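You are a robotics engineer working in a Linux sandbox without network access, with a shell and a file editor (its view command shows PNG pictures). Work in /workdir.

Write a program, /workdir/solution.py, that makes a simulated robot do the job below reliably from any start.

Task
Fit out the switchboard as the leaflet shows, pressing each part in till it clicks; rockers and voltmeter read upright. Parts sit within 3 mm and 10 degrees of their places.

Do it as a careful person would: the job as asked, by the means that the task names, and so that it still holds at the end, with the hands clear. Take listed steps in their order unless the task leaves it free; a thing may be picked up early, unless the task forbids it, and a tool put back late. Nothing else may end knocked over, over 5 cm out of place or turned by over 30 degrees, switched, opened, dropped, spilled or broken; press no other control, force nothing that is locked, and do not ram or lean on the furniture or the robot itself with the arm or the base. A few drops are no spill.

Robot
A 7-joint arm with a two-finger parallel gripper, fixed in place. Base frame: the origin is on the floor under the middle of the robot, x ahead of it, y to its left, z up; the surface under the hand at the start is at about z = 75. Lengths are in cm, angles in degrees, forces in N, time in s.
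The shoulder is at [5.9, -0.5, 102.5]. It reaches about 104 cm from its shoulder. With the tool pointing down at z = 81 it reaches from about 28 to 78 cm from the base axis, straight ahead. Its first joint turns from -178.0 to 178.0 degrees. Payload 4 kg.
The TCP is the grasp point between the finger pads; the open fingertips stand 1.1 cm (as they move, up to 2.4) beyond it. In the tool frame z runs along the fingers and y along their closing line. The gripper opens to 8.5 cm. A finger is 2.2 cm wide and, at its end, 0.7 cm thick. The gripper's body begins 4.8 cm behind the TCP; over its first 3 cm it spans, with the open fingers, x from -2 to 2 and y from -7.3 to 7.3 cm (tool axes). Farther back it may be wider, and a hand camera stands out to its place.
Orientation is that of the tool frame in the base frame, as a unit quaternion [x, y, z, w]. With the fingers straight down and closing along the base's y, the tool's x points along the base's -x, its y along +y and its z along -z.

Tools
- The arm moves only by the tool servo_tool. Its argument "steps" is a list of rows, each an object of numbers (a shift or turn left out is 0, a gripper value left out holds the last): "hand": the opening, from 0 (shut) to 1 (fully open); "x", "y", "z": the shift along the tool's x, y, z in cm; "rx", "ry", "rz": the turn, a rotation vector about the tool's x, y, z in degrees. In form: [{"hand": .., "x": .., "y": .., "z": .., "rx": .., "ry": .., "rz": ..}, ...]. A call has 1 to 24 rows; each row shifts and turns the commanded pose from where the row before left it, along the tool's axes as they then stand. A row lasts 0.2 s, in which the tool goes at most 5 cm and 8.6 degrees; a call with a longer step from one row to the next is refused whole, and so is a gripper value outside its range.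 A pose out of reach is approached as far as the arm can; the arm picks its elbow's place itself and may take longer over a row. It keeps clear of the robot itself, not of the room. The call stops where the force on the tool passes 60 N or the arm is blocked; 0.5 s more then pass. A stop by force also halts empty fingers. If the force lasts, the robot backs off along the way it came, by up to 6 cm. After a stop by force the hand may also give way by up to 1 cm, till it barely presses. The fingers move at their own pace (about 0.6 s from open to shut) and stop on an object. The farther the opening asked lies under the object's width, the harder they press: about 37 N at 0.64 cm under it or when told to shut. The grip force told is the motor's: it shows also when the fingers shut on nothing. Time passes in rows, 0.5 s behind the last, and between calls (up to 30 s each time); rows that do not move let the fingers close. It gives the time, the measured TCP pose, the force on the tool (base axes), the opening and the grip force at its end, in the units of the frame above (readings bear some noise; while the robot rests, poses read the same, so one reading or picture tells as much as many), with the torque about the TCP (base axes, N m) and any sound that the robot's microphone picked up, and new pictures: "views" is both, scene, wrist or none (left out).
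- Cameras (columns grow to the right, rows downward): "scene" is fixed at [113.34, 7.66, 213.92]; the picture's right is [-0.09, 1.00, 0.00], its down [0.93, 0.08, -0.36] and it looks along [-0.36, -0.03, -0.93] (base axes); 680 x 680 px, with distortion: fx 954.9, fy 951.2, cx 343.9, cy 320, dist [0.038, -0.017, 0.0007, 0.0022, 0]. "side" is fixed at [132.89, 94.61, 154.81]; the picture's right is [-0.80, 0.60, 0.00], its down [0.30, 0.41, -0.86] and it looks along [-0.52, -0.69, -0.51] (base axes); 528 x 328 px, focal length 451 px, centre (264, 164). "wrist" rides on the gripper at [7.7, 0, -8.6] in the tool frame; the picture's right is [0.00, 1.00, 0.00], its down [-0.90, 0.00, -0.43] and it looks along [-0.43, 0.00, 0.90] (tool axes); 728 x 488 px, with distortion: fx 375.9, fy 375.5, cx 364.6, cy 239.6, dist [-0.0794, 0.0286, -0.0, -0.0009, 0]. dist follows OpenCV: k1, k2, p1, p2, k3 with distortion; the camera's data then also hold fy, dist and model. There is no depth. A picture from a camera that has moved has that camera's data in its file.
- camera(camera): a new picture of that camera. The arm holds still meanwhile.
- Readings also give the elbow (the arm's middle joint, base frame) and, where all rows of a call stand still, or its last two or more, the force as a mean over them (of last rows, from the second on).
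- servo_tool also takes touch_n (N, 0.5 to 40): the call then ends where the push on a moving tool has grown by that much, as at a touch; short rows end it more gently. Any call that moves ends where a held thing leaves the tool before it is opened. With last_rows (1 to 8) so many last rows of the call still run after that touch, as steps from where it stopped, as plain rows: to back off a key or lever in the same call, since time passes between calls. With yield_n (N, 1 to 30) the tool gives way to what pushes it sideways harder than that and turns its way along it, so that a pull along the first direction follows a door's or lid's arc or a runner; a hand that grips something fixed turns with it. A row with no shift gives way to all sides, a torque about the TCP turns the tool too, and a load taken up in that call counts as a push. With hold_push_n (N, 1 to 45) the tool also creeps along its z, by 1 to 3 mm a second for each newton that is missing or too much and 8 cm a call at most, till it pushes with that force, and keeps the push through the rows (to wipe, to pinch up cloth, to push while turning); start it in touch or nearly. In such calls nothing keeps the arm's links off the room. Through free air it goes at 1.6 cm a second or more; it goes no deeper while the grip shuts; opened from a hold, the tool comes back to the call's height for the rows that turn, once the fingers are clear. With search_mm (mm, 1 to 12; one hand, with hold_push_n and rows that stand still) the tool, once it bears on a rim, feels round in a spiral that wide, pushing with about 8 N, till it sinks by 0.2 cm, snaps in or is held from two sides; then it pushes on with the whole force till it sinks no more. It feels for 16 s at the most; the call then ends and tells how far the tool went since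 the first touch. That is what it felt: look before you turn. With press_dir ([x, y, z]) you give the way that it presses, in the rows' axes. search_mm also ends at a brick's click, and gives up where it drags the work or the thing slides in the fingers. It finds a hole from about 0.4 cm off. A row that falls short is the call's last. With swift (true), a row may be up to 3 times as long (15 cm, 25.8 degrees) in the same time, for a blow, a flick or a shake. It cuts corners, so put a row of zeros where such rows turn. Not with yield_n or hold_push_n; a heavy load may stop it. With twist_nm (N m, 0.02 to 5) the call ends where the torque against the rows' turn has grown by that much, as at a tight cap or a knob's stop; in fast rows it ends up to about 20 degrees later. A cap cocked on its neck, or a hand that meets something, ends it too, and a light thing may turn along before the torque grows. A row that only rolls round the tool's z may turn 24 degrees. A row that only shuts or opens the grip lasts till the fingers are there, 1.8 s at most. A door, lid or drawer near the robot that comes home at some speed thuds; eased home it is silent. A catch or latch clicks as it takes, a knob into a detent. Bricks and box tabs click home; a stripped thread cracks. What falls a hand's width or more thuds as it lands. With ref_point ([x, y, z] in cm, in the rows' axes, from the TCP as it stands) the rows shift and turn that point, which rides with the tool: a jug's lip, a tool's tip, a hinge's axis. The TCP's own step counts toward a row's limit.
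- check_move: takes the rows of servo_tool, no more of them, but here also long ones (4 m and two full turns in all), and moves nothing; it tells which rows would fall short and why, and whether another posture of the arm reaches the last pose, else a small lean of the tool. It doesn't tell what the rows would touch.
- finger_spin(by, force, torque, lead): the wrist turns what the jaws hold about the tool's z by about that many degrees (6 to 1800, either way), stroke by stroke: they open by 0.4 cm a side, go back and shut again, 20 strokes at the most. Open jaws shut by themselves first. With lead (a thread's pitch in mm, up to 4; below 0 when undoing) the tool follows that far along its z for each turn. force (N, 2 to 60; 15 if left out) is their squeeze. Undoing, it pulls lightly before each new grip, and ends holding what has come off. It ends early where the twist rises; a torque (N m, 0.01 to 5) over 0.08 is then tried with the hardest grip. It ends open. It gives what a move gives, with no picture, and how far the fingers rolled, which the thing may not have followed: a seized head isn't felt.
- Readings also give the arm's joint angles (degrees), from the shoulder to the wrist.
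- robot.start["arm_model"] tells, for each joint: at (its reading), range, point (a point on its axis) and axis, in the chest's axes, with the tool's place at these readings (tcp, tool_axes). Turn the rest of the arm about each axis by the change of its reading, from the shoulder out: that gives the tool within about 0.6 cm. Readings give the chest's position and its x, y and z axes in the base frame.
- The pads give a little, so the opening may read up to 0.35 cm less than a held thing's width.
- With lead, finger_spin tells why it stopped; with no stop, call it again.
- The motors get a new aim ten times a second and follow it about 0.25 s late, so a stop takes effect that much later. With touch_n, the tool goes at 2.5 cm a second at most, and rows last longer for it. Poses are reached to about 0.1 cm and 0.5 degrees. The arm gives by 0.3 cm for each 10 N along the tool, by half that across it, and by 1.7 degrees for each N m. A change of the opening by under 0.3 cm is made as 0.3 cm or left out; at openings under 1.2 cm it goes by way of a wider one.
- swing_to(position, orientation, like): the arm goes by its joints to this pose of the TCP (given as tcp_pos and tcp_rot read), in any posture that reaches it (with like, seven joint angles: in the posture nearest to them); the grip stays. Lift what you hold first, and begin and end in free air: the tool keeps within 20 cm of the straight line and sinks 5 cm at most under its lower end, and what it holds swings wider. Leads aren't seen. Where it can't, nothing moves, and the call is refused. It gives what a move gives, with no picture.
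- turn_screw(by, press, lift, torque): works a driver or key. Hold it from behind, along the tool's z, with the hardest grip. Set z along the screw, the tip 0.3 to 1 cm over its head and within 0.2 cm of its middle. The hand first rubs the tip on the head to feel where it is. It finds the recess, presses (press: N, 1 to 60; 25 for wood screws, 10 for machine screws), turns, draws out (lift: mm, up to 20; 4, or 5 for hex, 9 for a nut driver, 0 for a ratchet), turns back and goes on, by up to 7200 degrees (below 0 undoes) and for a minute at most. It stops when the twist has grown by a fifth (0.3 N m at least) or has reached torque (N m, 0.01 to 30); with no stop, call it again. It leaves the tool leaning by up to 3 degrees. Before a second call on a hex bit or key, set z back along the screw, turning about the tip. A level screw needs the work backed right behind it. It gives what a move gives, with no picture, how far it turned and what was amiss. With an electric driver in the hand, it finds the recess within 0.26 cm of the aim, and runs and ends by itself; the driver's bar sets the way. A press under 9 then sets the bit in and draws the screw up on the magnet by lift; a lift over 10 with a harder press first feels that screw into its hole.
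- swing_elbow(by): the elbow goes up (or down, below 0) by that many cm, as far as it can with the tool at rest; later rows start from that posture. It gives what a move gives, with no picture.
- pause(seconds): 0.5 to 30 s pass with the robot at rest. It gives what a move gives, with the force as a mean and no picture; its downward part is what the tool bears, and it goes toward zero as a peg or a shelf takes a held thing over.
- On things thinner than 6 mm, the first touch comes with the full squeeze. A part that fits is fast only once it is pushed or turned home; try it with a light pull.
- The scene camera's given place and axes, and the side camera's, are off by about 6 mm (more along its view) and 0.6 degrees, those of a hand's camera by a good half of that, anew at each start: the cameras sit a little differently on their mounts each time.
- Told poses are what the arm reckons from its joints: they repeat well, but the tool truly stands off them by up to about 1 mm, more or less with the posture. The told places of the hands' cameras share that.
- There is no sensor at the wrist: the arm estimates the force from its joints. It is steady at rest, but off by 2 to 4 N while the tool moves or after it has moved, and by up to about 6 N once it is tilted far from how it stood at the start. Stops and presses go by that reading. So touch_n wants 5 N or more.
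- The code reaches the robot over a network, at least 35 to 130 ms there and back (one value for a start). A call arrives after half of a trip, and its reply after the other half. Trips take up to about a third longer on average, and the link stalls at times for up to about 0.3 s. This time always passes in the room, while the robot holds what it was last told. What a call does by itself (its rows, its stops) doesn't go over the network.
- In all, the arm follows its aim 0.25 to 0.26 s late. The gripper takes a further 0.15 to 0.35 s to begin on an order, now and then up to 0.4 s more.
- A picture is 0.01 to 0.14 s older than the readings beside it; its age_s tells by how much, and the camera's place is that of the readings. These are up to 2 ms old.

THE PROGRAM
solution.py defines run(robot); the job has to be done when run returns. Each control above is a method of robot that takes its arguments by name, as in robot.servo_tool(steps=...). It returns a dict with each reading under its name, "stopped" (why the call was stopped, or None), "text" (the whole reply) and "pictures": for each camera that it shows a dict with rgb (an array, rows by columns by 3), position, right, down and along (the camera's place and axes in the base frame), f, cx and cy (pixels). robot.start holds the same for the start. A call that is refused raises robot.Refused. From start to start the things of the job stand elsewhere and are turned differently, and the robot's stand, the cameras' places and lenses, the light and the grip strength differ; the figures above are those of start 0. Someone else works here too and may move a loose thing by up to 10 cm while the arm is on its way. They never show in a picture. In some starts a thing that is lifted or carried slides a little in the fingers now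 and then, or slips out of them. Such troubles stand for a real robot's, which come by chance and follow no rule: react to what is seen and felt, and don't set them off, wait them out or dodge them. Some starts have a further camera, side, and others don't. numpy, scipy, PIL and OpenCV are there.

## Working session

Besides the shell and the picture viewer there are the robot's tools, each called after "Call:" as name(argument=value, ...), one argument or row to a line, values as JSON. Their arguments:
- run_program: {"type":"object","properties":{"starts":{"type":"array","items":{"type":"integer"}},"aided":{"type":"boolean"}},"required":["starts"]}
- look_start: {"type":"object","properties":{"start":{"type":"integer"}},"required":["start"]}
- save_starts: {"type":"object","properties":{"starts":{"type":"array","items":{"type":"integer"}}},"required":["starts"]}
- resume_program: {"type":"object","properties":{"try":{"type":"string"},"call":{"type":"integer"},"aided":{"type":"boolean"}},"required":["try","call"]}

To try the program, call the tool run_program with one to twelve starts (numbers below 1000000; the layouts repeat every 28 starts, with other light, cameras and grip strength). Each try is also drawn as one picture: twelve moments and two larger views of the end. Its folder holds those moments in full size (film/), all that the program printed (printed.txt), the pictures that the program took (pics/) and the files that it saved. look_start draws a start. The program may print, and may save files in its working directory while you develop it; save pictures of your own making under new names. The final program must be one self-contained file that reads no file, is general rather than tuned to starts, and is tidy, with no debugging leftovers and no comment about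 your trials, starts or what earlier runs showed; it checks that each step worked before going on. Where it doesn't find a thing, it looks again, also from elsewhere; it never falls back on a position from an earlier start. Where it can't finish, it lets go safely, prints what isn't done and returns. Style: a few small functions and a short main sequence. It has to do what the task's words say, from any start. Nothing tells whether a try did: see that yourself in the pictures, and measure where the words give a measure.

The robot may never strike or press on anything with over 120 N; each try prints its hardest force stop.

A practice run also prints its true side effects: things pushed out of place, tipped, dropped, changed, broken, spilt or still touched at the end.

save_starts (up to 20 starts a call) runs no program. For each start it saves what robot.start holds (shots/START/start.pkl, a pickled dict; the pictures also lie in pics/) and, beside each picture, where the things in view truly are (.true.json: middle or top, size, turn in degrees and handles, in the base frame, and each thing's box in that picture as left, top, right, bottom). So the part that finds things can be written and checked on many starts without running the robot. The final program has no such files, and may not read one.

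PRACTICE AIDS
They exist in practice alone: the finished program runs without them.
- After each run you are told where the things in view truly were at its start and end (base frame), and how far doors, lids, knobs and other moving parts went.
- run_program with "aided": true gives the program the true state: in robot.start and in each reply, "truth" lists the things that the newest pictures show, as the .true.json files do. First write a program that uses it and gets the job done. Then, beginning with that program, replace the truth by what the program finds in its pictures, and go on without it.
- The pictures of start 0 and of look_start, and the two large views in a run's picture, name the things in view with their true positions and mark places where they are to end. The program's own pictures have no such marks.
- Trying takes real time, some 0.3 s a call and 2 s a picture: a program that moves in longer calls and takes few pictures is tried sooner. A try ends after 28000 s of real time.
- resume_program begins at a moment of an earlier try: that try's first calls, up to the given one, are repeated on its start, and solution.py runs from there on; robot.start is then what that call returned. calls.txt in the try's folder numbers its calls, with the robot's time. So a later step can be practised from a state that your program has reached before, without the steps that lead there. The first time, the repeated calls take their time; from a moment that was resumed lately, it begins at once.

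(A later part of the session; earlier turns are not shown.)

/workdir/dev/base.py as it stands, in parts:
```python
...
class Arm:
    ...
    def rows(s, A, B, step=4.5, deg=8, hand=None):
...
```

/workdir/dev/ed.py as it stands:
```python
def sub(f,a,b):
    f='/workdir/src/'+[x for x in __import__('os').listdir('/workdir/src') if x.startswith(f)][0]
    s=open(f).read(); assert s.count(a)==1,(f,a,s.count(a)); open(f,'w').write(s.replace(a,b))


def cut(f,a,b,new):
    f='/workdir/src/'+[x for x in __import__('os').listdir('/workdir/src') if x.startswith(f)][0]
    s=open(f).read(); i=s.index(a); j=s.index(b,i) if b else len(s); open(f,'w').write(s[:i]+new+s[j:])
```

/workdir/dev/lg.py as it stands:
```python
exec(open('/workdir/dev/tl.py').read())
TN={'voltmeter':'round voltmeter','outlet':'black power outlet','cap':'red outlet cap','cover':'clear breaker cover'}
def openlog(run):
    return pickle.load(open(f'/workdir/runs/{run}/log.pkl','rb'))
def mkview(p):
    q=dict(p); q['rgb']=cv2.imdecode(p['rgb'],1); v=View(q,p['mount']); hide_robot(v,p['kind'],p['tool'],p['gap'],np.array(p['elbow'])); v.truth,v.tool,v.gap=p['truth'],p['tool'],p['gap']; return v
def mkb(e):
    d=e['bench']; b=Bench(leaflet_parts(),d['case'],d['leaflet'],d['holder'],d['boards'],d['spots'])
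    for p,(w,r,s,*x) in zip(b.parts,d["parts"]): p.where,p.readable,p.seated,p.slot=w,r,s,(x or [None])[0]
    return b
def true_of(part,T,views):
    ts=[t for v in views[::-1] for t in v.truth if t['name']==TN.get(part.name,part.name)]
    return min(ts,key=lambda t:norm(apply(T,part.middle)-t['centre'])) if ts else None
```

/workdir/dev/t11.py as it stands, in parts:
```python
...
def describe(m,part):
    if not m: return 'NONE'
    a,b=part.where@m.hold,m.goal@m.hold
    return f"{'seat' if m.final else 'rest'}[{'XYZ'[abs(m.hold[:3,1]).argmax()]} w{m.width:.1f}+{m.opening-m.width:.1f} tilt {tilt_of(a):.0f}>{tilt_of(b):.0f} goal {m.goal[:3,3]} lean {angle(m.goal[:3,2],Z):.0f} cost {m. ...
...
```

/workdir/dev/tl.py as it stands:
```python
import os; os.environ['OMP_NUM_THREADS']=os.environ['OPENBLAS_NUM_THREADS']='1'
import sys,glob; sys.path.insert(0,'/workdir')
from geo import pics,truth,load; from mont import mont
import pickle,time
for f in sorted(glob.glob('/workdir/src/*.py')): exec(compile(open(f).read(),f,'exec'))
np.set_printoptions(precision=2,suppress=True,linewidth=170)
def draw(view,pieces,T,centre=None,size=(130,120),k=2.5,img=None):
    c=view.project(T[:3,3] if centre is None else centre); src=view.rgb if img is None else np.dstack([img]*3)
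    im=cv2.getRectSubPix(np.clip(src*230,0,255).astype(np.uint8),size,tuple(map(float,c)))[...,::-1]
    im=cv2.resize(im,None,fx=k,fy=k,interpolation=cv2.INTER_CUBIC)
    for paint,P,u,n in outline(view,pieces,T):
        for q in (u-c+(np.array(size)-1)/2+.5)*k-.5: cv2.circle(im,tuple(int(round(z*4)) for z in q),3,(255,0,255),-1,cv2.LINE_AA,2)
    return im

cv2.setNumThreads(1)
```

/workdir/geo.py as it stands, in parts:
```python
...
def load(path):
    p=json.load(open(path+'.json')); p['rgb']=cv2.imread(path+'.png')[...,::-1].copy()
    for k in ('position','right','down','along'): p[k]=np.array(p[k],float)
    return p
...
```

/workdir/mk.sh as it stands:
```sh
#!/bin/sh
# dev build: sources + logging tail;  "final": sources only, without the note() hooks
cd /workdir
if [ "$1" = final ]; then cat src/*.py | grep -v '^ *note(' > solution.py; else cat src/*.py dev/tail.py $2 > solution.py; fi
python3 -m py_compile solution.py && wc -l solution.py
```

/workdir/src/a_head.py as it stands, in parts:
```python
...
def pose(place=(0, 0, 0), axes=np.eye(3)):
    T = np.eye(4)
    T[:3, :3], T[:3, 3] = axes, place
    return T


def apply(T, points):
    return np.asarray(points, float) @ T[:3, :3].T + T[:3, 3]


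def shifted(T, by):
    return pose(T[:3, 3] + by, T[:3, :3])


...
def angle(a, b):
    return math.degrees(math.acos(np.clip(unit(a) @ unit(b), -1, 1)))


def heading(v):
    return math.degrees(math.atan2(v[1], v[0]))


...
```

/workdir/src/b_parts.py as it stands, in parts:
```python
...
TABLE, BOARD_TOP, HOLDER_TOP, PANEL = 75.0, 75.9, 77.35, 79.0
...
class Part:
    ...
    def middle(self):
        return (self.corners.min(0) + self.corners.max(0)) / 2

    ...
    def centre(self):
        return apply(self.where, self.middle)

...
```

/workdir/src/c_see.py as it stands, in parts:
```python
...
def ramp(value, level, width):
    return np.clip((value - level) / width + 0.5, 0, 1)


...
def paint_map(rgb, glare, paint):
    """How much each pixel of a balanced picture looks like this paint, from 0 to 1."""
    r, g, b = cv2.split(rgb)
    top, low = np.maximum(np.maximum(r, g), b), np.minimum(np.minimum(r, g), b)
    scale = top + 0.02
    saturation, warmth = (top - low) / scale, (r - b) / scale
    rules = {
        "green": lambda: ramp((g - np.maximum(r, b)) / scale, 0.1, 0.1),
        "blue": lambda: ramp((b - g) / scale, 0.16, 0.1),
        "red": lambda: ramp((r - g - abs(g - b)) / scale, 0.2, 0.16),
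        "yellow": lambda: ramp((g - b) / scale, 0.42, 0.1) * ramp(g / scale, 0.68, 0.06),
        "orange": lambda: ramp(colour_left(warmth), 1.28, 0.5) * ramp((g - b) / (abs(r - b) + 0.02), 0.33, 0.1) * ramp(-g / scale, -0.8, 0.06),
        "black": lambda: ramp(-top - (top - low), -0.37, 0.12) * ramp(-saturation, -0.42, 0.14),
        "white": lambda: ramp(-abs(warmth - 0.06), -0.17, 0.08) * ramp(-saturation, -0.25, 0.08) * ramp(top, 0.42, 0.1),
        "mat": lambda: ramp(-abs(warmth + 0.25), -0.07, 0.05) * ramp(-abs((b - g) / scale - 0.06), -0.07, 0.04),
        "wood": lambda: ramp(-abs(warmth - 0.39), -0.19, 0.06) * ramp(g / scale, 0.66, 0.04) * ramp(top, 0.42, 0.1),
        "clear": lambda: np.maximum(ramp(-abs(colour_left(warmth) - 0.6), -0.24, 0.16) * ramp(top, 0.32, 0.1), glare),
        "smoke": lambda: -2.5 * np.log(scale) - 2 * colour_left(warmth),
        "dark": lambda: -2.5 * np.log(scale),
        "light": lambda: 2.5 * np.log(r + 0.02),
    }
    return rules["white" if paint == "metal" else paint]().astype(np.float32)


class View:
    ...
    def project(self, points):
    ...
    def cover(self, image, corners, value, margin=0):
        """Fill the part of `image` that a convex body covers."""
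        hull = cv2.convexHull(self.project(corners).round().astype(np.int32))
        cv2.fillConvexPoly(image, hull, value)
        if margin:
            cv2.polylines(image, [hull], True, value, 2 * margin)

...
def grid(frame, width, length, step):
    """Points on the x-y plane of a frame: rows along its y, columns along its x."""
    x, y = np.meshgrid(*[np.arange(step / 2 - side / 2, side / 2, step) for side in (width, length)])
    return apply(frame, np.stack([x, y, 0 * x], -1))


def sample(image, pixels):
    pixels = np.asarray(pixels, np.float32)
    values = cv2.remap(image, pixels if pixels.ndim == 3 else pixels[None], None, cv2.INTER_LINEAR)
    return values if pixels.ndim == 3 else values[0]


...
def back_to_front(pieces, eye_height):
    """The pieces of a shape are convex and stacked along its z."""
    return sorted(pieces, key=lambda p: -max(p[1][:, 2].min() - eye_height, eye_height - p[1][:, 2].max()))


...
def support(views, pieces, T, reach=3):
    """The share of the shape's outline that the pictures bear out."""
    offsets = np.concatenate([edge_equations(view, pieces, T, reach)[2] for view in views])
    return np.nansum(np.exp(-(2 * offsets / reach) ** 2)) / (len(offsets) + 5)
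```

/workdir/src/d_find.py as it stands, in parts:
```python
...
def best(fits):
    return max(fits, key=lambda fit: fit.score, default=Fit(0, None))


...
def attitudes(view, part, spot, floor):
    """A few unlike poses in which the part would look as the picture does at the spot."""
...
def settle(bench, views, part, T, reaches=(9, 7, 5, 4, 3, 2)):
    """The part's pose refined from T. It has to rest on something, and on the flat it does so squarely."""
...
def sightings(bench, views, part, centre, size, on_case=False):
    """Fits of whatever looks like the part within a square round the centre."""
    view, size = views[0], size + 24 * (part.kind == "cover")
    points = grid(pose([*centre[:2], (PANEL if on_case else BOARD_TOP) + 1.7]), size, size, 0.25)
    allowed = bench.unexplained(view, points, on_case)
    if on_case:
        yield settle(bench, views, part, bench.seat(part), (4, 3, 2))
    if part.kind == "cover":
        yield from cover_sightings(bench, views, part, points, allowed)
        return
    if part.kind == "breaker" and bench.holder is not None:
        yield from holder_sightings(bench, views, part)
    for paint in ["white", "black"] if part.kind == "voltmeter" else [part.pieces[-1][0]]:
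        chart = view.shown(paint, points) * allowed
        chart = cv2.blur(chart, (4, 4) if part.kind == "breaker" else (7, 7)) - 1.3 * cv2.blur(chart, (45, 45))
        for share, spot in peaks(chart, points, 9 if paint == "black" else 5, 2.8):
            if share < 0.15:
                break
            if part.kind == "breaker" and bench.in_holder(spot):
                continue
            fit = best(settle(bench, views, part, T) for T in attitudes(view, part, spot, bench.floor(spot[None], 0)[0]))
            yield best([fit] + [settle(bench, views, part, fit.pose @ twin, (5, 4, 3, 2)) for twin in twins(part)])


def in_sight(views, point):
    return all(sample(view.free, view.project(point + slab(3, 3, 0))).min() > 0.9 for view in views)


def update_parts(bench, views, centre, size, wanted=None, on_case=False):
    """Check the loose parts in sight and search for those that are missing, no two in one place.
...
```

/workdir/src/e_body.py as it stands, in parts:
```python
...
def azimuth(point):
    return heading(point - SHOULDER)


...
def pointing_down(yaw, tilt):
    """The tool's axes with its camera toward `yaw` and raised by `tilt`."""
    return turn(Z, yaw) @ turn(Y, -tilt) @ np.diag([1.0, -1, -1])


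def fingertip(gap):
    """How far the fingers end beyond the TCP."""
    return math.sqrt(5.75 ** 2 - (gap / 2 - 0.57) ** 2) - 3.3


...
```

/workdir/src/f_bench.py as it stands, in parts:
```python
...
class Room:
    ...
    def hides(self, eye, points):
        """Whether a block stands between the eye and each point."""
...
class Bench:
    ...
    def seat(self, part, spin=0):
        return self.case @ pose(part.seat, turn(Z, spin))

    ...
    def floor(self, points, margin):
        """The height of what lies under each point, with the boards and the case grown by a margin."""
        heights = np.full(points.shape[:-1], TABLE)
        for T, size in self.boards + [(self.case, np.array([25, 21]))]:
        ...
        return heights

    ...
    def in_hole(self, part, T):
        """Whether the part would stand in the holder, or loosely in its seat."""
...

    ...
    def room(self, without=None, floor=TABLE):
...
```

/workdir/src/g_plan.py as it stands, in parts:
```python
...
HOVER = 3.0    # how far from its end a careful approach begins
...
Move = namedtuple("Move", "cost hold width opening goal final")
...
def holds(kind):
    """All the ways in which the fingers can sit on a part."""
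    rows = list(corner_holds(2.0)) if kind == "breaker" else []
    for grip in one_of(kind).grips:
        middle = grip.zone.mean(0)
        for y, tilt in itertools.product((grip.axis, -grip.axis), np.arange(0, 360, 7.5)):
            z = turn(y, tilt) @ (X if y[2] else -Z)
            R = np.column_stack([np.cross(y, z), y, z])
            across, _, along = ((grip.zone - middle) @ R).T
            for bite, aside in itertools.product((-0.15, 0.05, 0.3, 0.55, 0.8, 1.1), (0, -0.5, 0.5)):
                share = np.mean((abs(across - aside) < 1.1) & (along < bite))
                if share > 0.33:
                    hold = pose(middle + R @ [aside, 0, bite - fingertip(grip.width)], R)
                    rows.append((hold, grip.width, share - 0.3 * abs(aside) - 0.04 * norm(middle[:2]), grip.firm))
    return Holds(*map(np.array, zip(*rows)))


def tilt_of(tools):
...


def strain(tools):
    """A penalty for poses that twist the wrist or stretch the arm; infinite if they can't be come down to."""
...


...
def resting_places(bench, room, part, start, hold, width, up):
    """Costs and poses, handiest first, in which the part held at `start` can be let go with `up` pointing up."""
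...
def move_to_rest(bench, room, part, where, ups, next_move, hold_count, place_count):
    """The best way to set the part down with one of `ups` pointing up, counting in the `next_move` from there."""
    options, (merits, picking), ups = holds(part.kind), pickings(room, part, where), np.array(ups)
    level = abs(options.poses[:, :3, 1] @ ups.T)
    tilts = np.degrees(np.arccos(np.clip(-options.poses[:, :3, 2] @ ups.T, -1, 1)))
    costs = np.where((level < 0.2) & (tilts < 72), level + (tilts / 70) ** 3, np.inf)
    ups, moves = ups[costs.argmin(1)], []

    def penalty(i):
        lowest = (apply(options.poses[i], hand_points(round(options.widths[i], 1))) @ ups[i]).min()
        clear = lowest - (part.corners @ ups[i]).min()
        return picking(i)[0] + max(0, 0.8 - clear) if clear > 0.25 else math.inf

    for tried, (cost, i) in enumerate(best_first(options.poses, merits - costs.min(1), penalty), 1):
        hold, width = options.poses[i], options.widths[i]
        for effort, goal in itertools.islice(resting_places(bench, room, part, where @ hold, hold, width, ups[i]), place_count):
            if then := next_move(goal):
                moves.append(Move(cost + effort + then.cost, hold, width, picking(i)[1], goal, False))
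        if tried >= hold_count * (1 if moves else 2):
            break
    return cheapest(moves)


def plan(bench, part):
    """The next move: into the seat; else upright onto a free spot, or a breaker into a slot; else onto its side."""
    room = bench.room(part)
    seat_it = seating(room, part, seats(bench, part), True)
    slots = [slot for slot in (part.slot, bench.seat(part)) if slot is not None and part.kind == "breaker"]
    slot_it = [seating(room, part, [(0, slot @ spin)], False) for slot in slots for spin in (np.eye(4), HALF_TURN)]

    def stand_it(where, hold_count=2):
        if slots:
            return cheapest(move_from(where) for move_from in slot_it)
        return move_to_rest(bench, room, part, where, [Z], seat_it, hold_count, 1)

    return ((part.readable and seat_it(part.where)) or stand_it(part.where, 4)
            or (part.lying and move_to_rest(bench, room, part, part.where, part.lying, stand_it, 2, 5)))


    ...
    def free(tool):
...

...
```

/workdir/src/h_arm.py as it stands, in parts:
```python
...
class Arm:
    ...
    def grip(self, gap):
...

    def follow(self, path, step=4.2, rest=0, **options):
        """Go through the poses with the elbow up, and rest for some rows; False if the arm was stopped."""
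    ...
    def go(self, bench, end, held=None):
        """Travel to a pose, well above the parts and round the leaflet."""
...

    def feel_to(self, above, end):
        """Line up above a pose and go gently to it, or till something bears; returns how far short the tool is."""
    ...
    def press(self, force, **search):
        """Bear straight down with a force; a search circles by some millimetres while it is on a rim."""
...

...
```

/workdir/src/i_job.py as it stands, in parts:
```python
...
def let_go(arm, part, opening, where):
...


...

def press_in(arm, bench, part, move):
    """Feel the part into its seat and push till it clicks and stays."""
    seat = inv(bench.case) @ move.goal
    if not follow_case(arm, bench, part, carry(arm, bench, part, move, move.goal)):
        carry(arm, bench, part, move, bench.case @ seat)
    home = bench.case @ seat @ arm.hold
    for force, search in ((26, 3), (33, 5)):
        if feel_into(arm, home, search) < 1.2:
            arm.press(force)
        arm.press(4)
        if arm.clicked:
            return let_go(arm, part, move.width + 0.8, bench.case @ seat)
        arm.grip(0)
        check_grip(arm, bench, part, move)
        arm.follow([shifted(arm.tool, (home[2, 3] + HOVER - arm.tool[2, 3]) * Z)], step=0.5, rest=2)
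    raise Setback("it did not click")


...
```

```bash
cd /workdir; cat > /tmp/t2.py <<'E'
exec(open('/workdir/dev/lg.py').read())
def stats(name,c):
    c=np.array(c); top=c.max(1); w=(c[:,0]-c[:,2])/(top+.02)
    print(name,len(c),'top',np.percentile(top,[1,10,50,90,99]),'warmth',np.percentile(w,[0.3,1,10,50,90,99]))
for run in ['018_start46','018_start31','015_start11','018_start51','014_start6','015_start24']:
    L,P=openlog(run); body=[]; dark=[]
    for e in L:
        if e['tag']!='refit': continue
        b=mkb(e); part=b.parts[e['part']]
        if part.kind not in('outlet','rocker','voltmeter'): continue
        for i in e['views']:
            v=mkview(P[i]); m=np.zeros(v.free.shape,np.uint8)
            for paint,c in back_to_front(part.pieces,apply(inv(part.where),v.eye)[2]): v.cover(m,apply(part.where,c),int(paint=='black'))
            m=cv2.erode(m,np.ones((7,7)))*(v.free>.5); body+=list(v.rgb[m>0][::5])
            pts=grid(pose([*part.centre[:2],TABLE]),30,30,.1); ok=(b.floor(pts,.3)==TABLE)&~b.room().hides(v.eye,pts)
            px=v.project(pts); c=sample(v.rgb,px); ok&=(sample(v.free,px)>.9)&(c.max(-1)<.33)&(c.max(-1)>0); dark+=list(c[ok])
    stats(run+' body',body); stats(run+' shadow',dark)
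E
python3 /tmp/t2.py
```

```text
018_start46 body 1521 top [0.06 0.08 0.15 0.21 0.27] warmth [-0.18 -0.1   0.02  0.06  0.46  0.54]
018_start46 shadow 3639 top [0.17 0.23 0.3  0.32 0.33] warmth [-0.28 -0.28 -0.26 -0.23 -0.18 -0.  ]
018_start31 body 6692 top [0.07 0.13 0.19 0.28 0.57] warmth [-0.07 -0.03  0.02  0.06  0.11  0.42]
018_start31 shadow 4071 top [0.17 0.24 0.31 0.33 0.33] warmth [-0.39 -0.32 -0.26 -0.23 -0.2  -0.15]
015_start11 body 9133 top [0.03 0.15 0.2  0.28 0.59] warmth [-0.05  0.03  0.07  0.11  0.24  0.52]
015_start11 shadow 2014 top [0.14 0.27 0.31 0.33 0.33] warmth [-0.28 -0.27 -0.24 -0.21 -0.17  0.07]Traceback (most recent call last):
  File "/tmp/t2.py", line 17, in <module>
    stats(run+' body',body); stats(run+' shadow',dark)
    ~~~~~^^^^^^^^^^^^^^^^^^
  File "/tmp/t2.py", line 3, in stats
    c=np.array(c); top=c.max(1); w=(c[:,0]-c[:,2])/(top+.02)
                       ~~~~~^^^
    return umr_maximum(a, axis, None, out, keepdims, initial, where)
numpy.exceptions.AxisError: axis 1 is out of bounds for array of dimension 1
```

```bash
cd /workdir; cat > dev/t13.py <<'E'
# regression replay of close looks: t13.py TAG RUN... [kinds]  -> /tmp/reg_TAG.pkl ;  t13.py cmp A B
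exec(open('/workdir/dev/lg.py').read())
def one(run):
    L,P=openlog(run); out={}
    for k,e in enumerate(L):
        if e['tag']!='update' or e['part'] is None: continue
        b=mkb(e); part=b.parts[e['part']]
        if kinds and part.kind not in kinds: continue
        views=[mkview(P[i]) for i in e['views']]
        there=[t for v in views for t in v.truth if t['name']==TN.get(part.name,part.name) and in_sight(views,np.array(t['centre'])) and (abs(np.array(t['centre'])-e['centre'])[:2]<e['size']/2).all()]
        if not there and e['size']!=22 and k%5: continue
        seen=update_parts(b,views,e['centre'],e['size'],part,e['on_case'])
        if part not in seen: out[run,k]=(part.name,bool(there),None); continue
        t=true_of(part,part.where,views)
        out[run,k]=(part.name,bool(there),(norm(part.centre-t['centre']) if t else 9,abs(angle(part.where[:3,2],Z)-t['tilt']) if t else 99,support(views,part.head if b.in_hole(part,part.where) else part.pieces,part.where)))
    return out
if sys.argv[1]=='cmp':
    A,B=[pickle.load(open(f'/tmp/reg_{t}.pkl','rb')) for t in sys.argv[2:4]]
    f=lambda r:'miss' if r[2] is None else '%.2f %.0f %.2f'%r[2]
    for k in B:
        a,b=A.get(k),B[k]
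        if a is None: continue
        bad=lambda r:(r[1] if r[2] is None else r[2][0]>0.3 or r[2][1]>8)
        if bad(a) or bad(b): print(k,a[0],'|',f(a),'|',f(b))
    for R in (A,B):
        x=np.array([R[k][2] for k in B if k in A and R[k][2]]); print(len(x),'err',np.percentile(x[:,0],[50,90,99]),'sup',np.percentile(x[:,2],[1,10,50]))
else:
    runs=[a for a in sys.argv[2:] if a[0].isdigit()]; kinds=[a for a in sys.argv[2:] if not a[0].isdigit()]
    import multiprocessing as mp
    out={}
    with mp.Pool(2) as p:
        for o in p.imap_unordered(one,runs): out.update(o)
    pickle.dump(out,open(f'/tmp/reg_{sys.argv[1]}.pkl','wb'))
E
time python3 dev/t13.py a $(ls runs | grep -E '^01[458]') voltmeter outlet rocker cap
```

```text
real	3m55.830s
user	7m24.803s
sys	0m2.975s
```

```bash
cd /workdir; cat > /tmp/e.py <<'E'
exec(open('/workdir/dev/ed.py').read())
sub('c_','''ramp(-saturation, -0.42, 0.14),''','''ramp(-saturation, -0.42, 0.14) * ramp(warmth, -0.13, 0.1),''')
sub('d_','''            fit = best(settle(bench, views, part, T) for T in attitudes(view, part, spot, bench.floor(spot[None], 0)[0]))
''','''            floor = bench.floor(spot[None], 0)[0] if on_case else min(bench.floor(spot[None], 0)[0], BOARD_TOP)
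            fit = best(settle(bench, views, part, T) for T in attitudes(view, part, spot, floor))
''')
E
python3 /tmp/e.py; python3 /tmp/t.py | cut -c1-150;  python3 dev/t13.py b $(ls runs | grep -E '^01[458]') voltmeter outlet rocker cap; python3 dev/t13.py cmp a b
```

```text
21 {'name': 'round voltmeter', 'centre': [57.0, -38.1, 77.2], 'size': [3.7, 3.7, 3.0], 'yaw': -48.0, 'tilt': 158, 'foot_top_z': [75.1, 79.3]}
   0.32 [15.41  2.37  0.44] 76 0.21 unrest 0.00
   0.27 [13.14  3.26  0.44] 76 0.16 unrest 0.00
   0.43 [-0.04 -0.04  0.11] 165 0.47 unrest 0.00
   0.21 [-1.71 -3.76  3.54] 76 0.10 unrest 0.00
   0.20 [ 1.82 -8.86  3.54] 76 0.09 unrest 0.00
   0.20 [ 0.03 -5.95  3.54] 76 0.09 unrest 0.00
  truth 0.43 [-0.04 -0.03  0.1 ] 165 0.47 unrest 0.00
      [('metal', 43, 7.4), ('black', 62, 17.3)]
      [('metal', 62, 34.2), ('black', 62, 51.1)]
(np.float64(2.0165869286072775), False, np.float64(23.025144153148794), np.float64(66.49999999999999), np.float64(0.24192189559966767)) 4.29244362
[array([0.18, 0.17, 0.18], dtype=float32), array([0.17, 0.16, 0.16], dtype=float32)]
[array([0.23, 0.21, 0.22], dtype=float32), array([0.21, 0.2 , 0.2 ], dtype=float32)]
22 {'name': 'round voltmeter', 'centre': [57.0, -38.1, 77.2], 'size': [3.7, 3.7, 3.0], 'yaw': -48.0, 'tilt': 158, 'foot_top_z': [75.1, 79.3]}
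   0.42 [13.21  3.56  0.45] 76 0.32 unrest 0.00
   0.42 [13.24  3.59  0.45] 76 0.31 unrest 0.00
   0.34 [-3.25 -1.88  3.54] 76 0.23 unrest 0.00
   0.29 [-1.69 -3.91  3.54] 76 0.18 unrest 0.00
  truth 0.57 [-0.03 -0.07  0.15] 164 0.60 unrest 0.00
      [('metal', 54, 13.9), ('black', 62, 38.4)]
      [('metal', 70, 45.2), ('black', 62, 55.3)]
None 1.294595587999999
[array([0.23, 0.22, 0.22], dtype=float32), array([0.22, 0.21, 0.21], dtype=float32)]
[array([0.26, 0.24, 0.24], dtype=float32), array([0.26, 0.25, 0.24], dtype=float32)]
('014_start14', 2) voltmeter | miss | miss
('014_start14', 3) voltmeter | miss | miss
('014_start6', 64) red rocker | 0.21 13 0.70 | 0.20 13 0.72
('015_start10', 48) red rocker | 0.07 9 0.76 | 0.07 9 0.77
('015_start12', 37) blue rocker | 0.35 21 0.59 | 0.36 22 0.57
('015_start22', 62) yellow rocker | 0.21 9 0.80 | 0.21 9 0.80
('018_start51', 23) voltmeter | miss | miss
('018_start51', 27) voltmeter | 1.05 28 0.47 | 1.05 28 0.47
('018_start51', 28) voltmeter | 1.07 28 0.49 | 1.07 28 0.49
('018_start46', 21) voltmeter | miss | miss
('018_start46', 22) voltmeter | miss | miss
('018_start46', 23) voltmeter | miss | miss
('018_start46', 26) voltmeter | miss | miss
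('018_start46', 27) voltmeter | miss | 0.15 7 0.54
('018_start46', 30) voltmeter | miss | miss
('018_start46', 31) voltmeter | miss | miss
('018_start46', 53) voltmeter | miss | miss
('018_start46', 54) voltmeter | 12.62 82 0.41 | 12.62 82 0.41
('018_start46', 55) voltmeter | miss | miss
('018_start46', 58) voltmeter | miss | miss
('018_start46', 59) voltmeter | miss | miss
('018_start46', 62) voltmeter | miss | miss
('018_start46', 63) voltmeter | miss | miss
('018_start46', 70) voltmeter | 53.74 82 0.43 | 53.74 82 0.43
('018_start46', 78) voltmeter | miss | miss
('018_start46', 79) voltmeter | 12.63 82 0.41 | 12.63 82 0.41
('018_start46', 80) voltmeter | miss | miss
('018_start46', 83) voltmeter | miss | miss
('018_start46', 84) voltmeter | miss | miss
('018_start46', 87) voltmeter | miss | miss
('018_start46', 88) voltmeter | miss | miss
('018_start46', 95) voltmeter | 53.76 82 0.44 | 53.76 82 0.44
('018_start46', 103) voltmeter | miss | miss
('018_start46', 104) voltmeter | 12.62 82 0.41 | 12.62 82 0.41
('018_start46', 108) voltmeter | miss | miss
('018_start46', 109) voltmeter | miss | miss
('018_start46', 112) voltmeter | miss | miss
('018_start46', 113) voltmeter | miss | miss
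('018_start46', 120) voltmeter | 53.76 82 0.46 | 53.76 82 0.46
('018_start46', 126) voltmeter | miss | miss
('018_start46', 127) voltmeter | miss | miss
('018_start46', 128) voltmeter | miss | miss
('018_start46', 129) voltmeter | 12.65 82 0.40 | 12.65 82 0.40
('018_start46', 130) voltmeter | miss | miss
('018_start46', 133) voltmeter | miss | miss
('018_start46', 134) voltmeter | miss | miss
('018_start46', 137) voltmeter | miss | miss
('018_start46', 138) voltmeter | miss | miss
('018_start46', 145) voltmeter | 53.75 82 0.44 | 53.75 82 0.44
399 err [ 0.11  0.16 13.47] sup [0.41 0.56 0.68]
400 err [ 0.1   0.16 13.06] sup [0.43 0.56 0.68]
```

```bash
cd /workdir; for r in $(ls runs | grep -E '^01[458]'); do n=$(grep -c "slipped" runs/$r/trace.txt); [ $n -gt 0 ] && { echo "== $r"; grep -B3 "slipped" runs/$r/trace.txt | grep -E "leaves|left|slipped|heard" | cut -c1-250; }; done | head -70
```

```text
== 014_start14
 394.7    #226 servo_tool n=2  p=[ 63.47 -18.46  83.59] F=[ 2.3 -2.1 -2.4] gap=0.0 el=129 j3=13 j7=10 stopped in row 2: the held thing left the tool; the commanded pose is now the measured one
 395.4 SETBACK blue rocker <run_path>.Setback: it slipped out
== 014_start6
 147.7    #69 servo_tool n=11  p=[ 67.63 -21.85  83.96] F=[-0.2 -0.9 -0.1] gap=0.0 el=124 j3=26 j7=-11 stopped in row 1: the held thing left the tool; the commanded pose is now the measured one
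 148.5 SETBACK voltmeter <run_path>.Setback: it slipped out
 431.6    #249 servo_tool n=8  p=[ 59.06 -20.22  82.5 ] F=[ 0.7 -2.2 -0.7] gap=0.97 el=118 j3=-25 j7=123 stopped in row 7: the held thing left the tool; the commanded pose is now the measured one
 432.4 SETBACK blue rocker <run_path>.Setback: it slipped out
== 015_start15
 425.7    #260 servo_tool n=12  p=[ 48.75 -41.96  82.41] F=[ 0.9 -1.5 -1.1] gap=0.0 el=115 j3=8 j7=-6 stopped in row 1: the held thing left the tool; the commanded pose is now the measured one
 426.5 SETBACK yellow rocker <run_path>.Setback: it slipped out
== 015_start24
 640.9    #396 servo_tool n=14  p=[62.04 17.6  86.06] F=[-0.5 -2.2 -0.2] gap=0.0 el=131 j3=14 j7=50 stopped in row 6: the held thing left the tool; the commanded pose is now the measured one
 641.6 SETBACK red breaker <run_path>.Setback: it slipped out
== 018_start30
 733.6    #454 servo_tool n=3  p=[ 60.86 -17.23  82.31] F=[-0.5  0.3 -1. ] gap=0.0 el=129 j3=32 j7=-64 stopped in row 3: the held thing left the tool; the commanded pose is now the measured one
 734.5 SETBACK cover <run_path>.Setback: it slipped out
 923.6    #581 servo_tool n=11  p=[ 34.67 -65.    85.63] F=[ 1.1 -0.7 -1.7] gap=2.6 el=119 j3=36 j7=-58 stopped in row 4: the held thing left the tool; the commanded pose is now the measured one
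 924.4 SETBACK cover <run_path>.Setback: it slipped out
== 018_start46
  76.7    #34 servo_tool n=12  p=[ 41.6  -64.75  85.99] F=[ 0.7 -0.3 -0.2] gap=0.0 el=117 j3=-23 j7=31 stopped in row 6: the held thing left the tool; the commanded pose is now the measured one
  77.4 SETBACK voltmeter <run_path>.Setback: it slipped out
 189.9    #97 servo_tool n=12  p=[ 63.59 -40.71  84.44] F=[-1.8  0.5  1.1] gap=0.0 el=120 j3=32 j7=-42 stopped in row 5: the held thing left the tool; the commanded pose is now the measured one
 190.7 SETBACK voltmeter <run_path>.Setback: it slipped out
```

```bash
cd /workdir; grep -nE "cover|cap" runs/018_start30/trace.txt | cut -c1-200 | head -50; awk '$1>780 && $1<850' runs/018_start30/trace.txt | cut -c1-260
```

```text
13:  35.3 update 0 None size 44 cpu 8.9 ['red breaker', 'red breaker', 'orange breaker', 'orange breaker', 'blue breaker', 'cover'] 
17:  50.8 update 1 None size 44 cpu 10.1 ['cap', 'outlet', 'blue rocker', 'voltmeter', 'white rocker', 'red rocker', 'green rocker', 'yellow rocker'] 
62: 132.6 update 12 cap size 22 cpu 0.4 seen [-0.06 -0.01  0.04] tilt 0/0 yaw -4/138
63: 132.6 PLAN 13 cap seat X w3.3+1.5 tilt 15>15 readable True tip [-0.02  0.03  0.68] pick [ 39.86 -70.63  79.7 ] place [ 48.94 -44.25  83.15] cpu 1.3
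70: 141.0 SETBACK cap <run_path>.Setback: the grip is 0.0 cm wide
76: 150.7 update 16 cap size 22 cpu 0.5 seen [-0.01  0.03  0.04] tilt 0/0 yaw -2/173
77: 150.7 PLAN 17 cap seat X w3.3+1.5 tilt 15>15 readable True tip [-0.02  0.03  0.68] pick [ 41.19 -71.2   79.7 ] place [ 48.94 -44.25  83.15] cpu 1.2
84: 159.3 SETBACK cap <run_path>.Setback: the grip is 0.0 cm wide
90: 168.9 update 20 cap size 22 cpu 0.2 seen [-0.04  0.07  0.04] tilt 0/0 yaw 3/-178
91: 168.9 PLAN 21 cap seat X w3.3+1.5 tilt 23>23 readable True tip [-0.22  0.38  0.3 ] pick [ 41.33 -72.1   79.22] place [ 48.44 -43.76  82.67] cpu 1.1
461: 720.1 update 110 cover size 22 cpu 1.6 seen [-0.03  0.07  0.01] tilt 0/0 yaw 78/-102
462: 720.1 PLAN 111 cover seat Y w3.8+1.5 tilt 0>10 readable True tip [-0.    0.    1.05] pick [ 60.87 -17.23  79.24] place [ 54.86 -57.13  82.29] cpu 0.3
472: 734.5 SETBACK cover <run_path>.Setback: it slipped out
481: 749.2 update 114 cover size 22 cpu 1.7 seen [-0.1  -0.    0.01] tilt 0/0 yaw 83/-97
482: 749.2 PLAN 115 cover seat Y w3.8+1.5 tilt 0>10 readable True tip [-0.    0.    1.05] pick [ 60.9  -17.3   79.24] place [ 54.86 -57.13  82.29] cpu 0.1
506: 787.3 SETBACK cover <run_path>.Setback: it did not click
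518: 805.0 update 120 cover size 22 cpu 1.5 seen [0.02 0.1  0.01] tilt 0/0 yaw 45/-135
519: 805.0 PLAN 121 cover seat Y w3.8+1.5 tilt 0>10 readable True tip [-0.    0.    1.05] pick [ 23.52 -66.5   79.24] place [ 54.86 -57.13  82.29] cpu 0.1
541: 840.2 SETBACK cover <run_path>.Setback: it did not click
553: 858.3 update 126 cover size 22 cpu 1.7 seen [0.   0.06 0.01] tilt 0/0 yaw 45/-135
554: 858.3 PLAN 127 cover seat Y w3.8+1.5 tilt 0>10 readable True tip [-0.    0.    1.05] pick [ 23.5  -66.44  79.24] place [ 54.86 -57.13  82.29] cpu 0.1
576: 893.3 SETBACK cover <run_path>.Setback: it did not click
588: 911.0 update 132 cover size 22 cpu 1.7 seen [-0.02  0.08  0.01] tilt 0/0 yaw 45/-135
589: 911.0 PLAN 133 cover seat Y w3.8+1.5 tilt 0>10 readable True tip [-0.    0.    1.05] pick [ 23.48 -66.42  79.24] place [ 54.86 -57.13  82.29] cpu 0.1
599: 924.4 SETBACK cover <run_path>.Setback: it slipped out
607: 936.1 update 136 cover size 22 cpu 1.7 seen [-0.01 -0.03  0.01] tilt 0/0 yaw 40/-140
612: 945.7 update 137 cover size 22 cpu 1.6 seen [-0.04  0.01  0.01] tilt 0/0 yaw 40/-140
613: 945.7 PLAN 138 cover seat Y w3.8+1.5 tilt 0>10 readable True tip [-0.    0.    1.05] pick [ 27.76 -65.69  79.24] place [ 54.86 -57.13  82.29] cpu 0.1
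635: 980.3 SETBACK cover <run_path>.Setback: it did not click
647: 998.2 update 143 cover size 22 cpu 1.7 seen [0.01 0.02 0.01] tilt 0/0 yaw 45/-135
648: 998.2 PLAN 144 cover seat Y w3.8+1.5 tilt 0>10 readable True tip [-0.    0.    1.05] pick [ 23.41 -66.48  79.24] place [ 54.86 -57.13  82.29] cpu 0.1
670:1032.6 SETBACK cover <run_path>.Setback: it did not click
 780.9    #485 servo_tool n=5 {'hold_push_n': 9} p=[ 54.82 -57.09  82.75] F=[-0.1  2.   8. ] gap=3.88 el=117 j3=36 j7=-74 
 782.6    #486 servo_tool n=5 {'hold_push_n': 33} p=[ 55.04 -57.33  82.26] F=[-0.9  2.1 26.9] gap=3.97 el=117 j3=36 j7=-74 
 784.2    #487 servo_tool n=5 {'hold_push_n': 4} p=[ 55.03 -57.28  82.28] F=[ 3.5 -2.5  4.8] gap=3.97 el=117 j3=36 j7=-74 
 785.1    #488 servo_tool n=1  p=[ 55.03 -57.28  82.3 ] F=[ 3.5 -2.4  4.9] gap=3.97 el=117 j3=36 j7=-74 
 787.3    #489 servo_tool n=8  p=[ 54.82 -57.18  84.86] F=[ 1.5  1.4 -1.6] gap=3.97 el=118 j3=36 j7=-74 
 787.3 SETBACK cover <run_path>.Setback: it did not click
 788.1    #490 servo_tool n=1  p=[ 54.81 -57.16  85.99] F=[ 1.3  0.  -1.6] gap=3.97 el=118 j3=36 j7=-75 
 791.1    #491 servo_tool n=11  p=[ 23.5  -66.48  82.21] F=[ 0.5 -1.  -0.5] gap=3.97 el=119 j3=36 j7=-47 
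 791.1 carried 119 sup 0.91 case 0.00 [ 0.09  0.02 -0.23] tilt 0/6 yaw 45/-135
 793.4    #493 servo_tool n=7 {'touch_n': 7} p=[ 23.54 -66.51  79.2 ] F=[0.4 1.9 1. ] gap=3.97 el=118 j3=36 j7=-46 
 794.6    #494 servo_tool n=1  p=[ 23.49 -66.49  79.15] F=[ 1.4  0.1 -0.4] gap=5.05 el=117 j3=36 j7=-47 
 795.6    #495 servo_tool n=2  p=[ 23.49 -66.45  82.13] F=[ 0.  -0.2 -0.1] gap=5.05 el=118 j3=36 j7=-48 
 796.9    #496 servo_tool n=1  p=[ 23.52 -66.45  82.14] F=[ 0.  -0.1 -0.1] gap=8.53 el=118 j3=36 j7=-48 
 799.7    #497 servo_tool n=11  p=[ 16.24 -66.77  87.87] F=[ 0.8 -1.2 -0.7] gap=8.53 el=133 j3=22 j7=20 
 801.5    #499 servo_tool n=5  p=[ 24.6  -63.42  90.96] F=[ 0.8 -1.3 -0.5] gap=8.53 el=135 j3=22 j7=18 
 803.2    #501 servo_tool n=4  p=[ 19.28 -57.81  90.84] F=[ 2.  -0.2 -0.6] gap=8.53 el=138 j3=20 j7=22 
 805.0    #503 servo_tool n=5  p=[ 27.61 -54.41  87.88] F=[ 0.5  0.3 -2.6] gap=8.53 el=137 j3=17 j7=22 
 805.0 update 120 cover size 22 cpu 1.5 seen [0.02 0.1  0.01] tilt 0/0 yaw 45/-135
 805.0 PLAN 121 cover seat Y w3.8+1.5 tilt 0>10 readable True tip [-0.    0.    1.05] pick [ 23.52 -66.5   79.24] place [ 54.86 -57.13  82.29] cpu 0.1
 808.3    #505 servo_tool n=1  p=[ 27.59 -54.42  87.89] F=[ 0.5  0.3 -2.5] gap=5.33 el=137 j3=17 j7=22 
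 811.4    #506 servo_tool n=12  p=[ 23.6  -66.54  82.23] F=[ 1.5 -1.1  0.3] gap=5.33 el=119 j3=37 j7=-47 
 811.4 hover 122 sup 0.93 [0.02 0.1  0.01] tilt 0/0 yaw 45/-135
 811.4 refit 123 [0.03 0.1  0.01] tilt 0/0 yaw 45/-135
 813.5    #508 servo_tool n=6 {'touch_n': 7} p=[ 23.49 -66.49  79.28] F=[0.6 0.6 1.4] gap=5.33 el=117 j3=37 j7=-47 
 815.2    #509 servo_tool n=1  p=[ 23.49 -66.45  79.32] F=[ 1.3  1.4 -2.2] gap=3.81 el=117 j3=37 j7=-47 
 816.5    #510 servo_tool n=3  p=[ 23.42 -66.48  82.23] F=[ 0.7 -0.5 -2. ] gap=3.81 el=118 j3=37 j7=-47 
 819.3    #511 servo_tool n=11  p=[ 54.9  -57.02  85.37] F=[ 0.9  0.3 -2. ] gap=3.81 el=118 j3=37 j7=-74 
 819.3 carried 124 sup 0.30 case 0.66 [0.05 0.04 0.06] tilt 10/10 yaw 46/-134
 822.1    #513 servo_tool n=6 {'touch_n': 7} p=[ 54.88 -57.13  82.89] F=[0.7 0.3 0.6] gap=3.81 el=117 j3=37 j7=-74 stopped in row 6: the force on the tool changed by as much as was asked; the commanded pose now lies on the ro
 823.7    #514 servo_tool n=5 {'hold_push_n': 9} p=[ 54.96 -57.18  82.69] F=[ 2.9 -0.1  8.2] gap=3.81 el=117 j3=37 j7=-74 
 825.3    #515 servo_tool n=5 {'hold_push_n': 26} p=[ 55.01 -57.25  82.51] F=[ 0.1  2.4 23.2] gap=3.84 el=116 j3=37 j7=-74 
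 827.0    #516 servo_tool n=5 {'hold_push_n': 4} p=[ 55.02 -57.21  82.59] F=[ 5.2 -2.3  5.1] gap=3.84 el=117 j3=37 j7=-75 
 827.8    #517 servo_tool n=1  p=[ 55.03 -57.21  82.62] F=[ 5.1 -2.1  5.4] gap=3.84 el=117 j3=37 j7=-75 
 830.0    #518 servo_tool n=8  p=[ 54.85 -57.15  84.91] F=[ 0.7  1.7 -1.8] gap=3.84 el=118 j3=37 j7=-75 
 831.7    #519 servo_tool n=5 {'touch_n': 7} p=[ 54.87 -57.09  82.85] F=[0.6 0.5 1.1] gap=3.84 el=117 j3=36 j7=-74 
 833.3    #520 servo_tool n=5 {'hold_push_n': 9} p=[ 54.86 -57.09  82.7 ] F=[1.  0.5 7.3] gap=3.84 el=117 j3=36 j7=-74 
 835.5    #521 servo_tool n=5 {'hold_push_n': 33} p=[ 55.04 -57.33  82.29] F=[-0.3  1.1 26.4] gap=3.97 el=117 j3=36 j7=-74 
 837.1    #522 servo_tool n=5 {'hold_push_n': 4} p=[ 55.04 -57.24  82.33] F=[ 4.1 -5.   4.6] gap=3.97 el=117 j3=36 j7=-74 
 838.0    #523 servo_tool n=1  p=[ 55.04 -57.25  82.35] F=[ 4.9 -4.2  4.5] gap=3.97 el=117 j3=36 j7=-74 
 840.2    #524 servo_tool n=8  p=[ 54.82 -57.14  84.85] F=[ 1.1 -0.2 -1.6] gap=3.97 el=118 j3=36 j7=-75 
 840.2 SETBACK cover <run_path>.Setback: it did not click
 841.3    #525 servo_tool n=1  p=[ 54.81 -57.13  86.01] F=[ 1.1  0.9 -1.6] gap=3.97 el=118 j3=36 j7=-75 
 844.2    #526 servo_tool n=11  p=[ 23.5  -66.58  82.25] F=[ 0.8  0.2 -1.4] gap=3.91 el=119 j3=36 j7=-48 
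 844.2 carried 125 sup 0.90 case 0.00 [ 0.09  0.01 -0.19] tilt 0/6 yaw 45/-135
 846.6    #528 servo_tool n=7 {'touch_n': 7} p=[ 23.57 -66.49  79.27] F=[-0.1  1.3 -1.8] gap=3.91 el=118 j3=35 j7=-47 
 847.8    #529 servo_tool n=1  p=[ 23.57 -66.49  79.27] F=[ 0.4  1.  -1.3] gap=5.05 el=118 j3=35 j7=-47 
 849.0    #530 servo_tool n=3  p=[ 23.52 -66.43  82.24] F=[ 1.4  1.4 -0.5] gap=5.05 el=119 j3=35 j7=-48 
```

```bash
cd /workdir; cat > /tmp/e.py <<'E'
exec(open('/workdir/dev/ed.py').read())
sub('g_','''                    rows.append((hold, grip.width, share - 0.3 * abs(aside) - 0.04 * norm(middle[:2]), grip.firm))
''','''                    merit = min(share, 3 * share - 1.24) - 0.3 * abs(aside) - 0.04 * norm(middle[:2])
                    rows.append((hold, grip.width, merit, grip.firm))
''')
sub('g_','''        for effort, goal in itertools.islice(resting_places(bench, room, part, where @ hold, hold, width, ups[i]), place_count):
            if then := next_move(goal):
                moves.append(Move(cost + effort + then.cost, hold, width, picking(i)[1], goal, False))
''','''        places = itertools.islice(resting_places(bench, room, part, where @ hold, hold, width, ups[i]), 7)
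        moves += itertools.islice((Move(cost + effort + then.cost, hold, width, picking(i)[1], goal, False)
                                   for effort, goal in places if (then := next_move(goal))), place_count)
''')
sub('g_','part.lying, stand_it, 2, 5)','part.lying, stand_it, 2, 4)')
sub('i_','''def press_in(arm, bench, part, move):''','''def push_on_top(arm, bench, part):
    """Press a part that sits loosely in its seat with the shut fingertips."""
    top = apply(part.where, part.pieces[-1][1].mean(0))
    tools = [pose(top, pointing_down(azimuth(top), tilt)) @ pose(-fingertip(0) * Z) for tilt in range(0, 41, 5)]
    tool = min(tools, key=lambda tool: strain(tool) + 0.02 * tilt_of(tool))
    arm.go(bench, shifted(tool, HOVER * Z))
    arm.grip(0)
    arm.feel_to(shifted(tool, (HOVER - 0.5) * Z), tool)
    arm.press(28)
    arm.follow([shifted(arm.tool, HOVER * Z)], step=1.5)
    part.seated = arm.clicked


def press_in(arm, bench, part, move):''')
sub('i_','''        if arm.clicked:
            return let_go(arm, part, move.width + 0.8, bench.case @ seat)
''','''        if arm.clicked or (part.kind == "cover" and arm.tool[2, 3] < home[2, 3] + 0.55):
            let_go(arm, part, move.width + 0.8, bench.seat(part, heading(seat[:3, 0])))
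            return part.seated or push_on_top(arm, bench, part)
''')
E
python3 /tmp/e.py; cat dev/t11.py; python3 dev/mkresume.py 018_start30 115
```

```text
exec(open('/workdir/dev/lg.py').read())
def describe(m,part):
    if not m: return 'NONE'
    a,b=part.where@m.hold,m.goal@m.hold
    return f"{'seat' if m.final else 'rest'}[{'XYZ'[abs(m.hold[:3,1]).argmax()]} w{m.width:.1f}+{m.opening-m.width:.1f} tilt {tilt_of(a):.0f}>{tilt_of(b):.0f} goal {m.goal[:3,3]} lean {angle(m.goal[:3,2],Z):.0f} cost {m.cost:.1f}]"
if __name__=='__main__':
    L,P=openlog('015_start17'); e=[e for e in L if e['tag']=='plan'][-1]; b=mkb(e); part=b.parts[e['part']]
    print(describe(plan(b,part),part))
    L,P=openlog('015_start24'); e=[e for e in L if e['tag']=='plan'][-1]; b=mkb(e); part=b.parts[e['part']]
    part.slot=mkb([e for e in L if e['tag']=='refit'][-1]).parts[e['part']].where
    for h,*_ in list(corner_holds(2.0))[::4]: print(tilt_of(h),apply(h,[(x,0,fingertip(2.0)) for x in (-1.1,1.1)]))
    W=part.where
    for yaw in range(0,360,30):
        part.where=pose(W[:3,3],turn(Z,yaw)@W[:3,:3]); t0=time.process_time(); print(yaw,describe(plan(b,part),part),round(time.process_time()-t0,1))
call 467 t 749.2
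```

```bash
cd /workdir; ./mk.sh dev /tmp/x.py; cat > /tmp/t3.py <<'E'
exec(open('/workdir/dev/t11.py').read().split("if __name__")[0])
for run,k in (('018_start30',13),('018_start46',13),('018_start46',8)):
    L,P=openlog(run); b=mkb(L[k]); part=b.parts[L[k]['part']]; t0=time.process_time(); m=plan(b,part)
    print(run,k,describe(m,part),apply(m.hold,[0,0,fingertip(m.width)]),time.process_time()-t0)
E
python3 /tmp/t3.py
```

```text
1681 solution.py
018_start30 13 seat[X w3.3+1.5 tilt 15>15 goal [ 49.4 -44.7  80.2] lean 0 cost 0.4] [-0.24  0.41  0.36] 1.433963701
018_start46 13 rest[Y w3.7+1.5 tilt 7>8 goal [ 63.5  -38.5   77.66] lean 0 cost -0.8] [ 0.09  0.05 -0.16] 1.5334317089999998
018_start46 8 rest[Y w3.7+1.5 tilt 31>45 goal [ 39.5  -42.5   76.76] lean 0 cost 0.3] [-0.03 -0.03 -0.11] 1.6800933970000003
```

Call:
resume_program(
  try="018_start30",
  call=467,
  aided=true,
)

```text
start 30: the program ran to its end; ended at 799 s after 31 calls; force stops 0; side effects: none; picture: runs/021_start30/film.png
truly, at the start (base frame, cm): switchboard case middle [50.7, -53.1, 77.3], turned 45.0 degrees; round voltmeter middle [16.4, -68.3, 77.4], turned -172.0 degrees; black power outlet middle [30.7, -70.0, 77.4], turned 55.0 degrees; red outlet cap middle [40.2, -71.2, 76.8], turned 138.0 degrees; green rocker middle [25.2, -60.4, 77.1], turned 46.0 degrees; white rocker middle [21.8, -75.8, 77.1], turned 116.0 degrees; blue rocker middle [19.7, -62.3, 77.1], turned -123.0 degrees; red rocker middle [34.3, -62.3, 77.1], turned 1.0 degrees; yellow rocker middle [28.5, -51.0, 76.6], turned 74.0 degrees; orange breaker middle [69.7, -26.4, 77.5], turned 46.0 degrees; orange breaker middle [63.6, -32.7, 77.5], turned 46.0 degrees; red breaker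 middle [60.5, -35.8, 77.5], turned 46.0 degrees; red breaker middle [72.8, -23.2, 77.5], turned 46.0 degrees; blue breaker middle [66.6, -29.5, 77.5], turned 46.0 degrees; clear breaker cover middle [61.0, -17.3, 77.3], turned -102.0 degrees; switchboard leaflet middle [25.8, -32.0, 88.3], turned 45.0 degrees
truly, at the end (base frame, cm): switchboard case middle [50.7, -53.1, 77.3], turned 45.0 degrees; round voltmeter middle [42.4, -51.8, 78.8], turned 49.0 degrees; black power outlet middle [49.4, -44.7, 78.8], turned 85.0 degrees; red outlet cap middle [49.4, -44.7, 80.4], turned -168.0 degrees; green rocker middle [44.3, -59.0, 78.9], turned 45.0 degrees; white rocker middle [47.4, -55.9, 78.9], turned 45.0 degrees; blue rocker middle [50.5, -52.8, 78.9], turned 45.0 degrees; red rocker middle [53.6, -49.7, 78.9], turned 45.0 degrees; yellow rocker middle [56.7, -46.5, 78.9], turned 45.0 degrees; orange breaker middle [52.2, -60.7, 79.2], turned 45.0 degrees; orange breaker middle [49.1, -63.8, 79.2], turned 46.0 degrees; red breaker middle [58.4, -54.5, 79.2], turned 46.0 degrees; red breaker middle [55.3, -57.6, 79.2], turned 45.0 degrees; blue breaker middle [61.5, -51.3, 79.2], turned 45.0 degrees; clear breaker cover middle [55.3, -57.6, 80.4], turned -135.0 degrees; rocker board middle [28.7, -69.8, 75.4], turned 46.0 degrees
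cover True
t 798.8 pics 6
```

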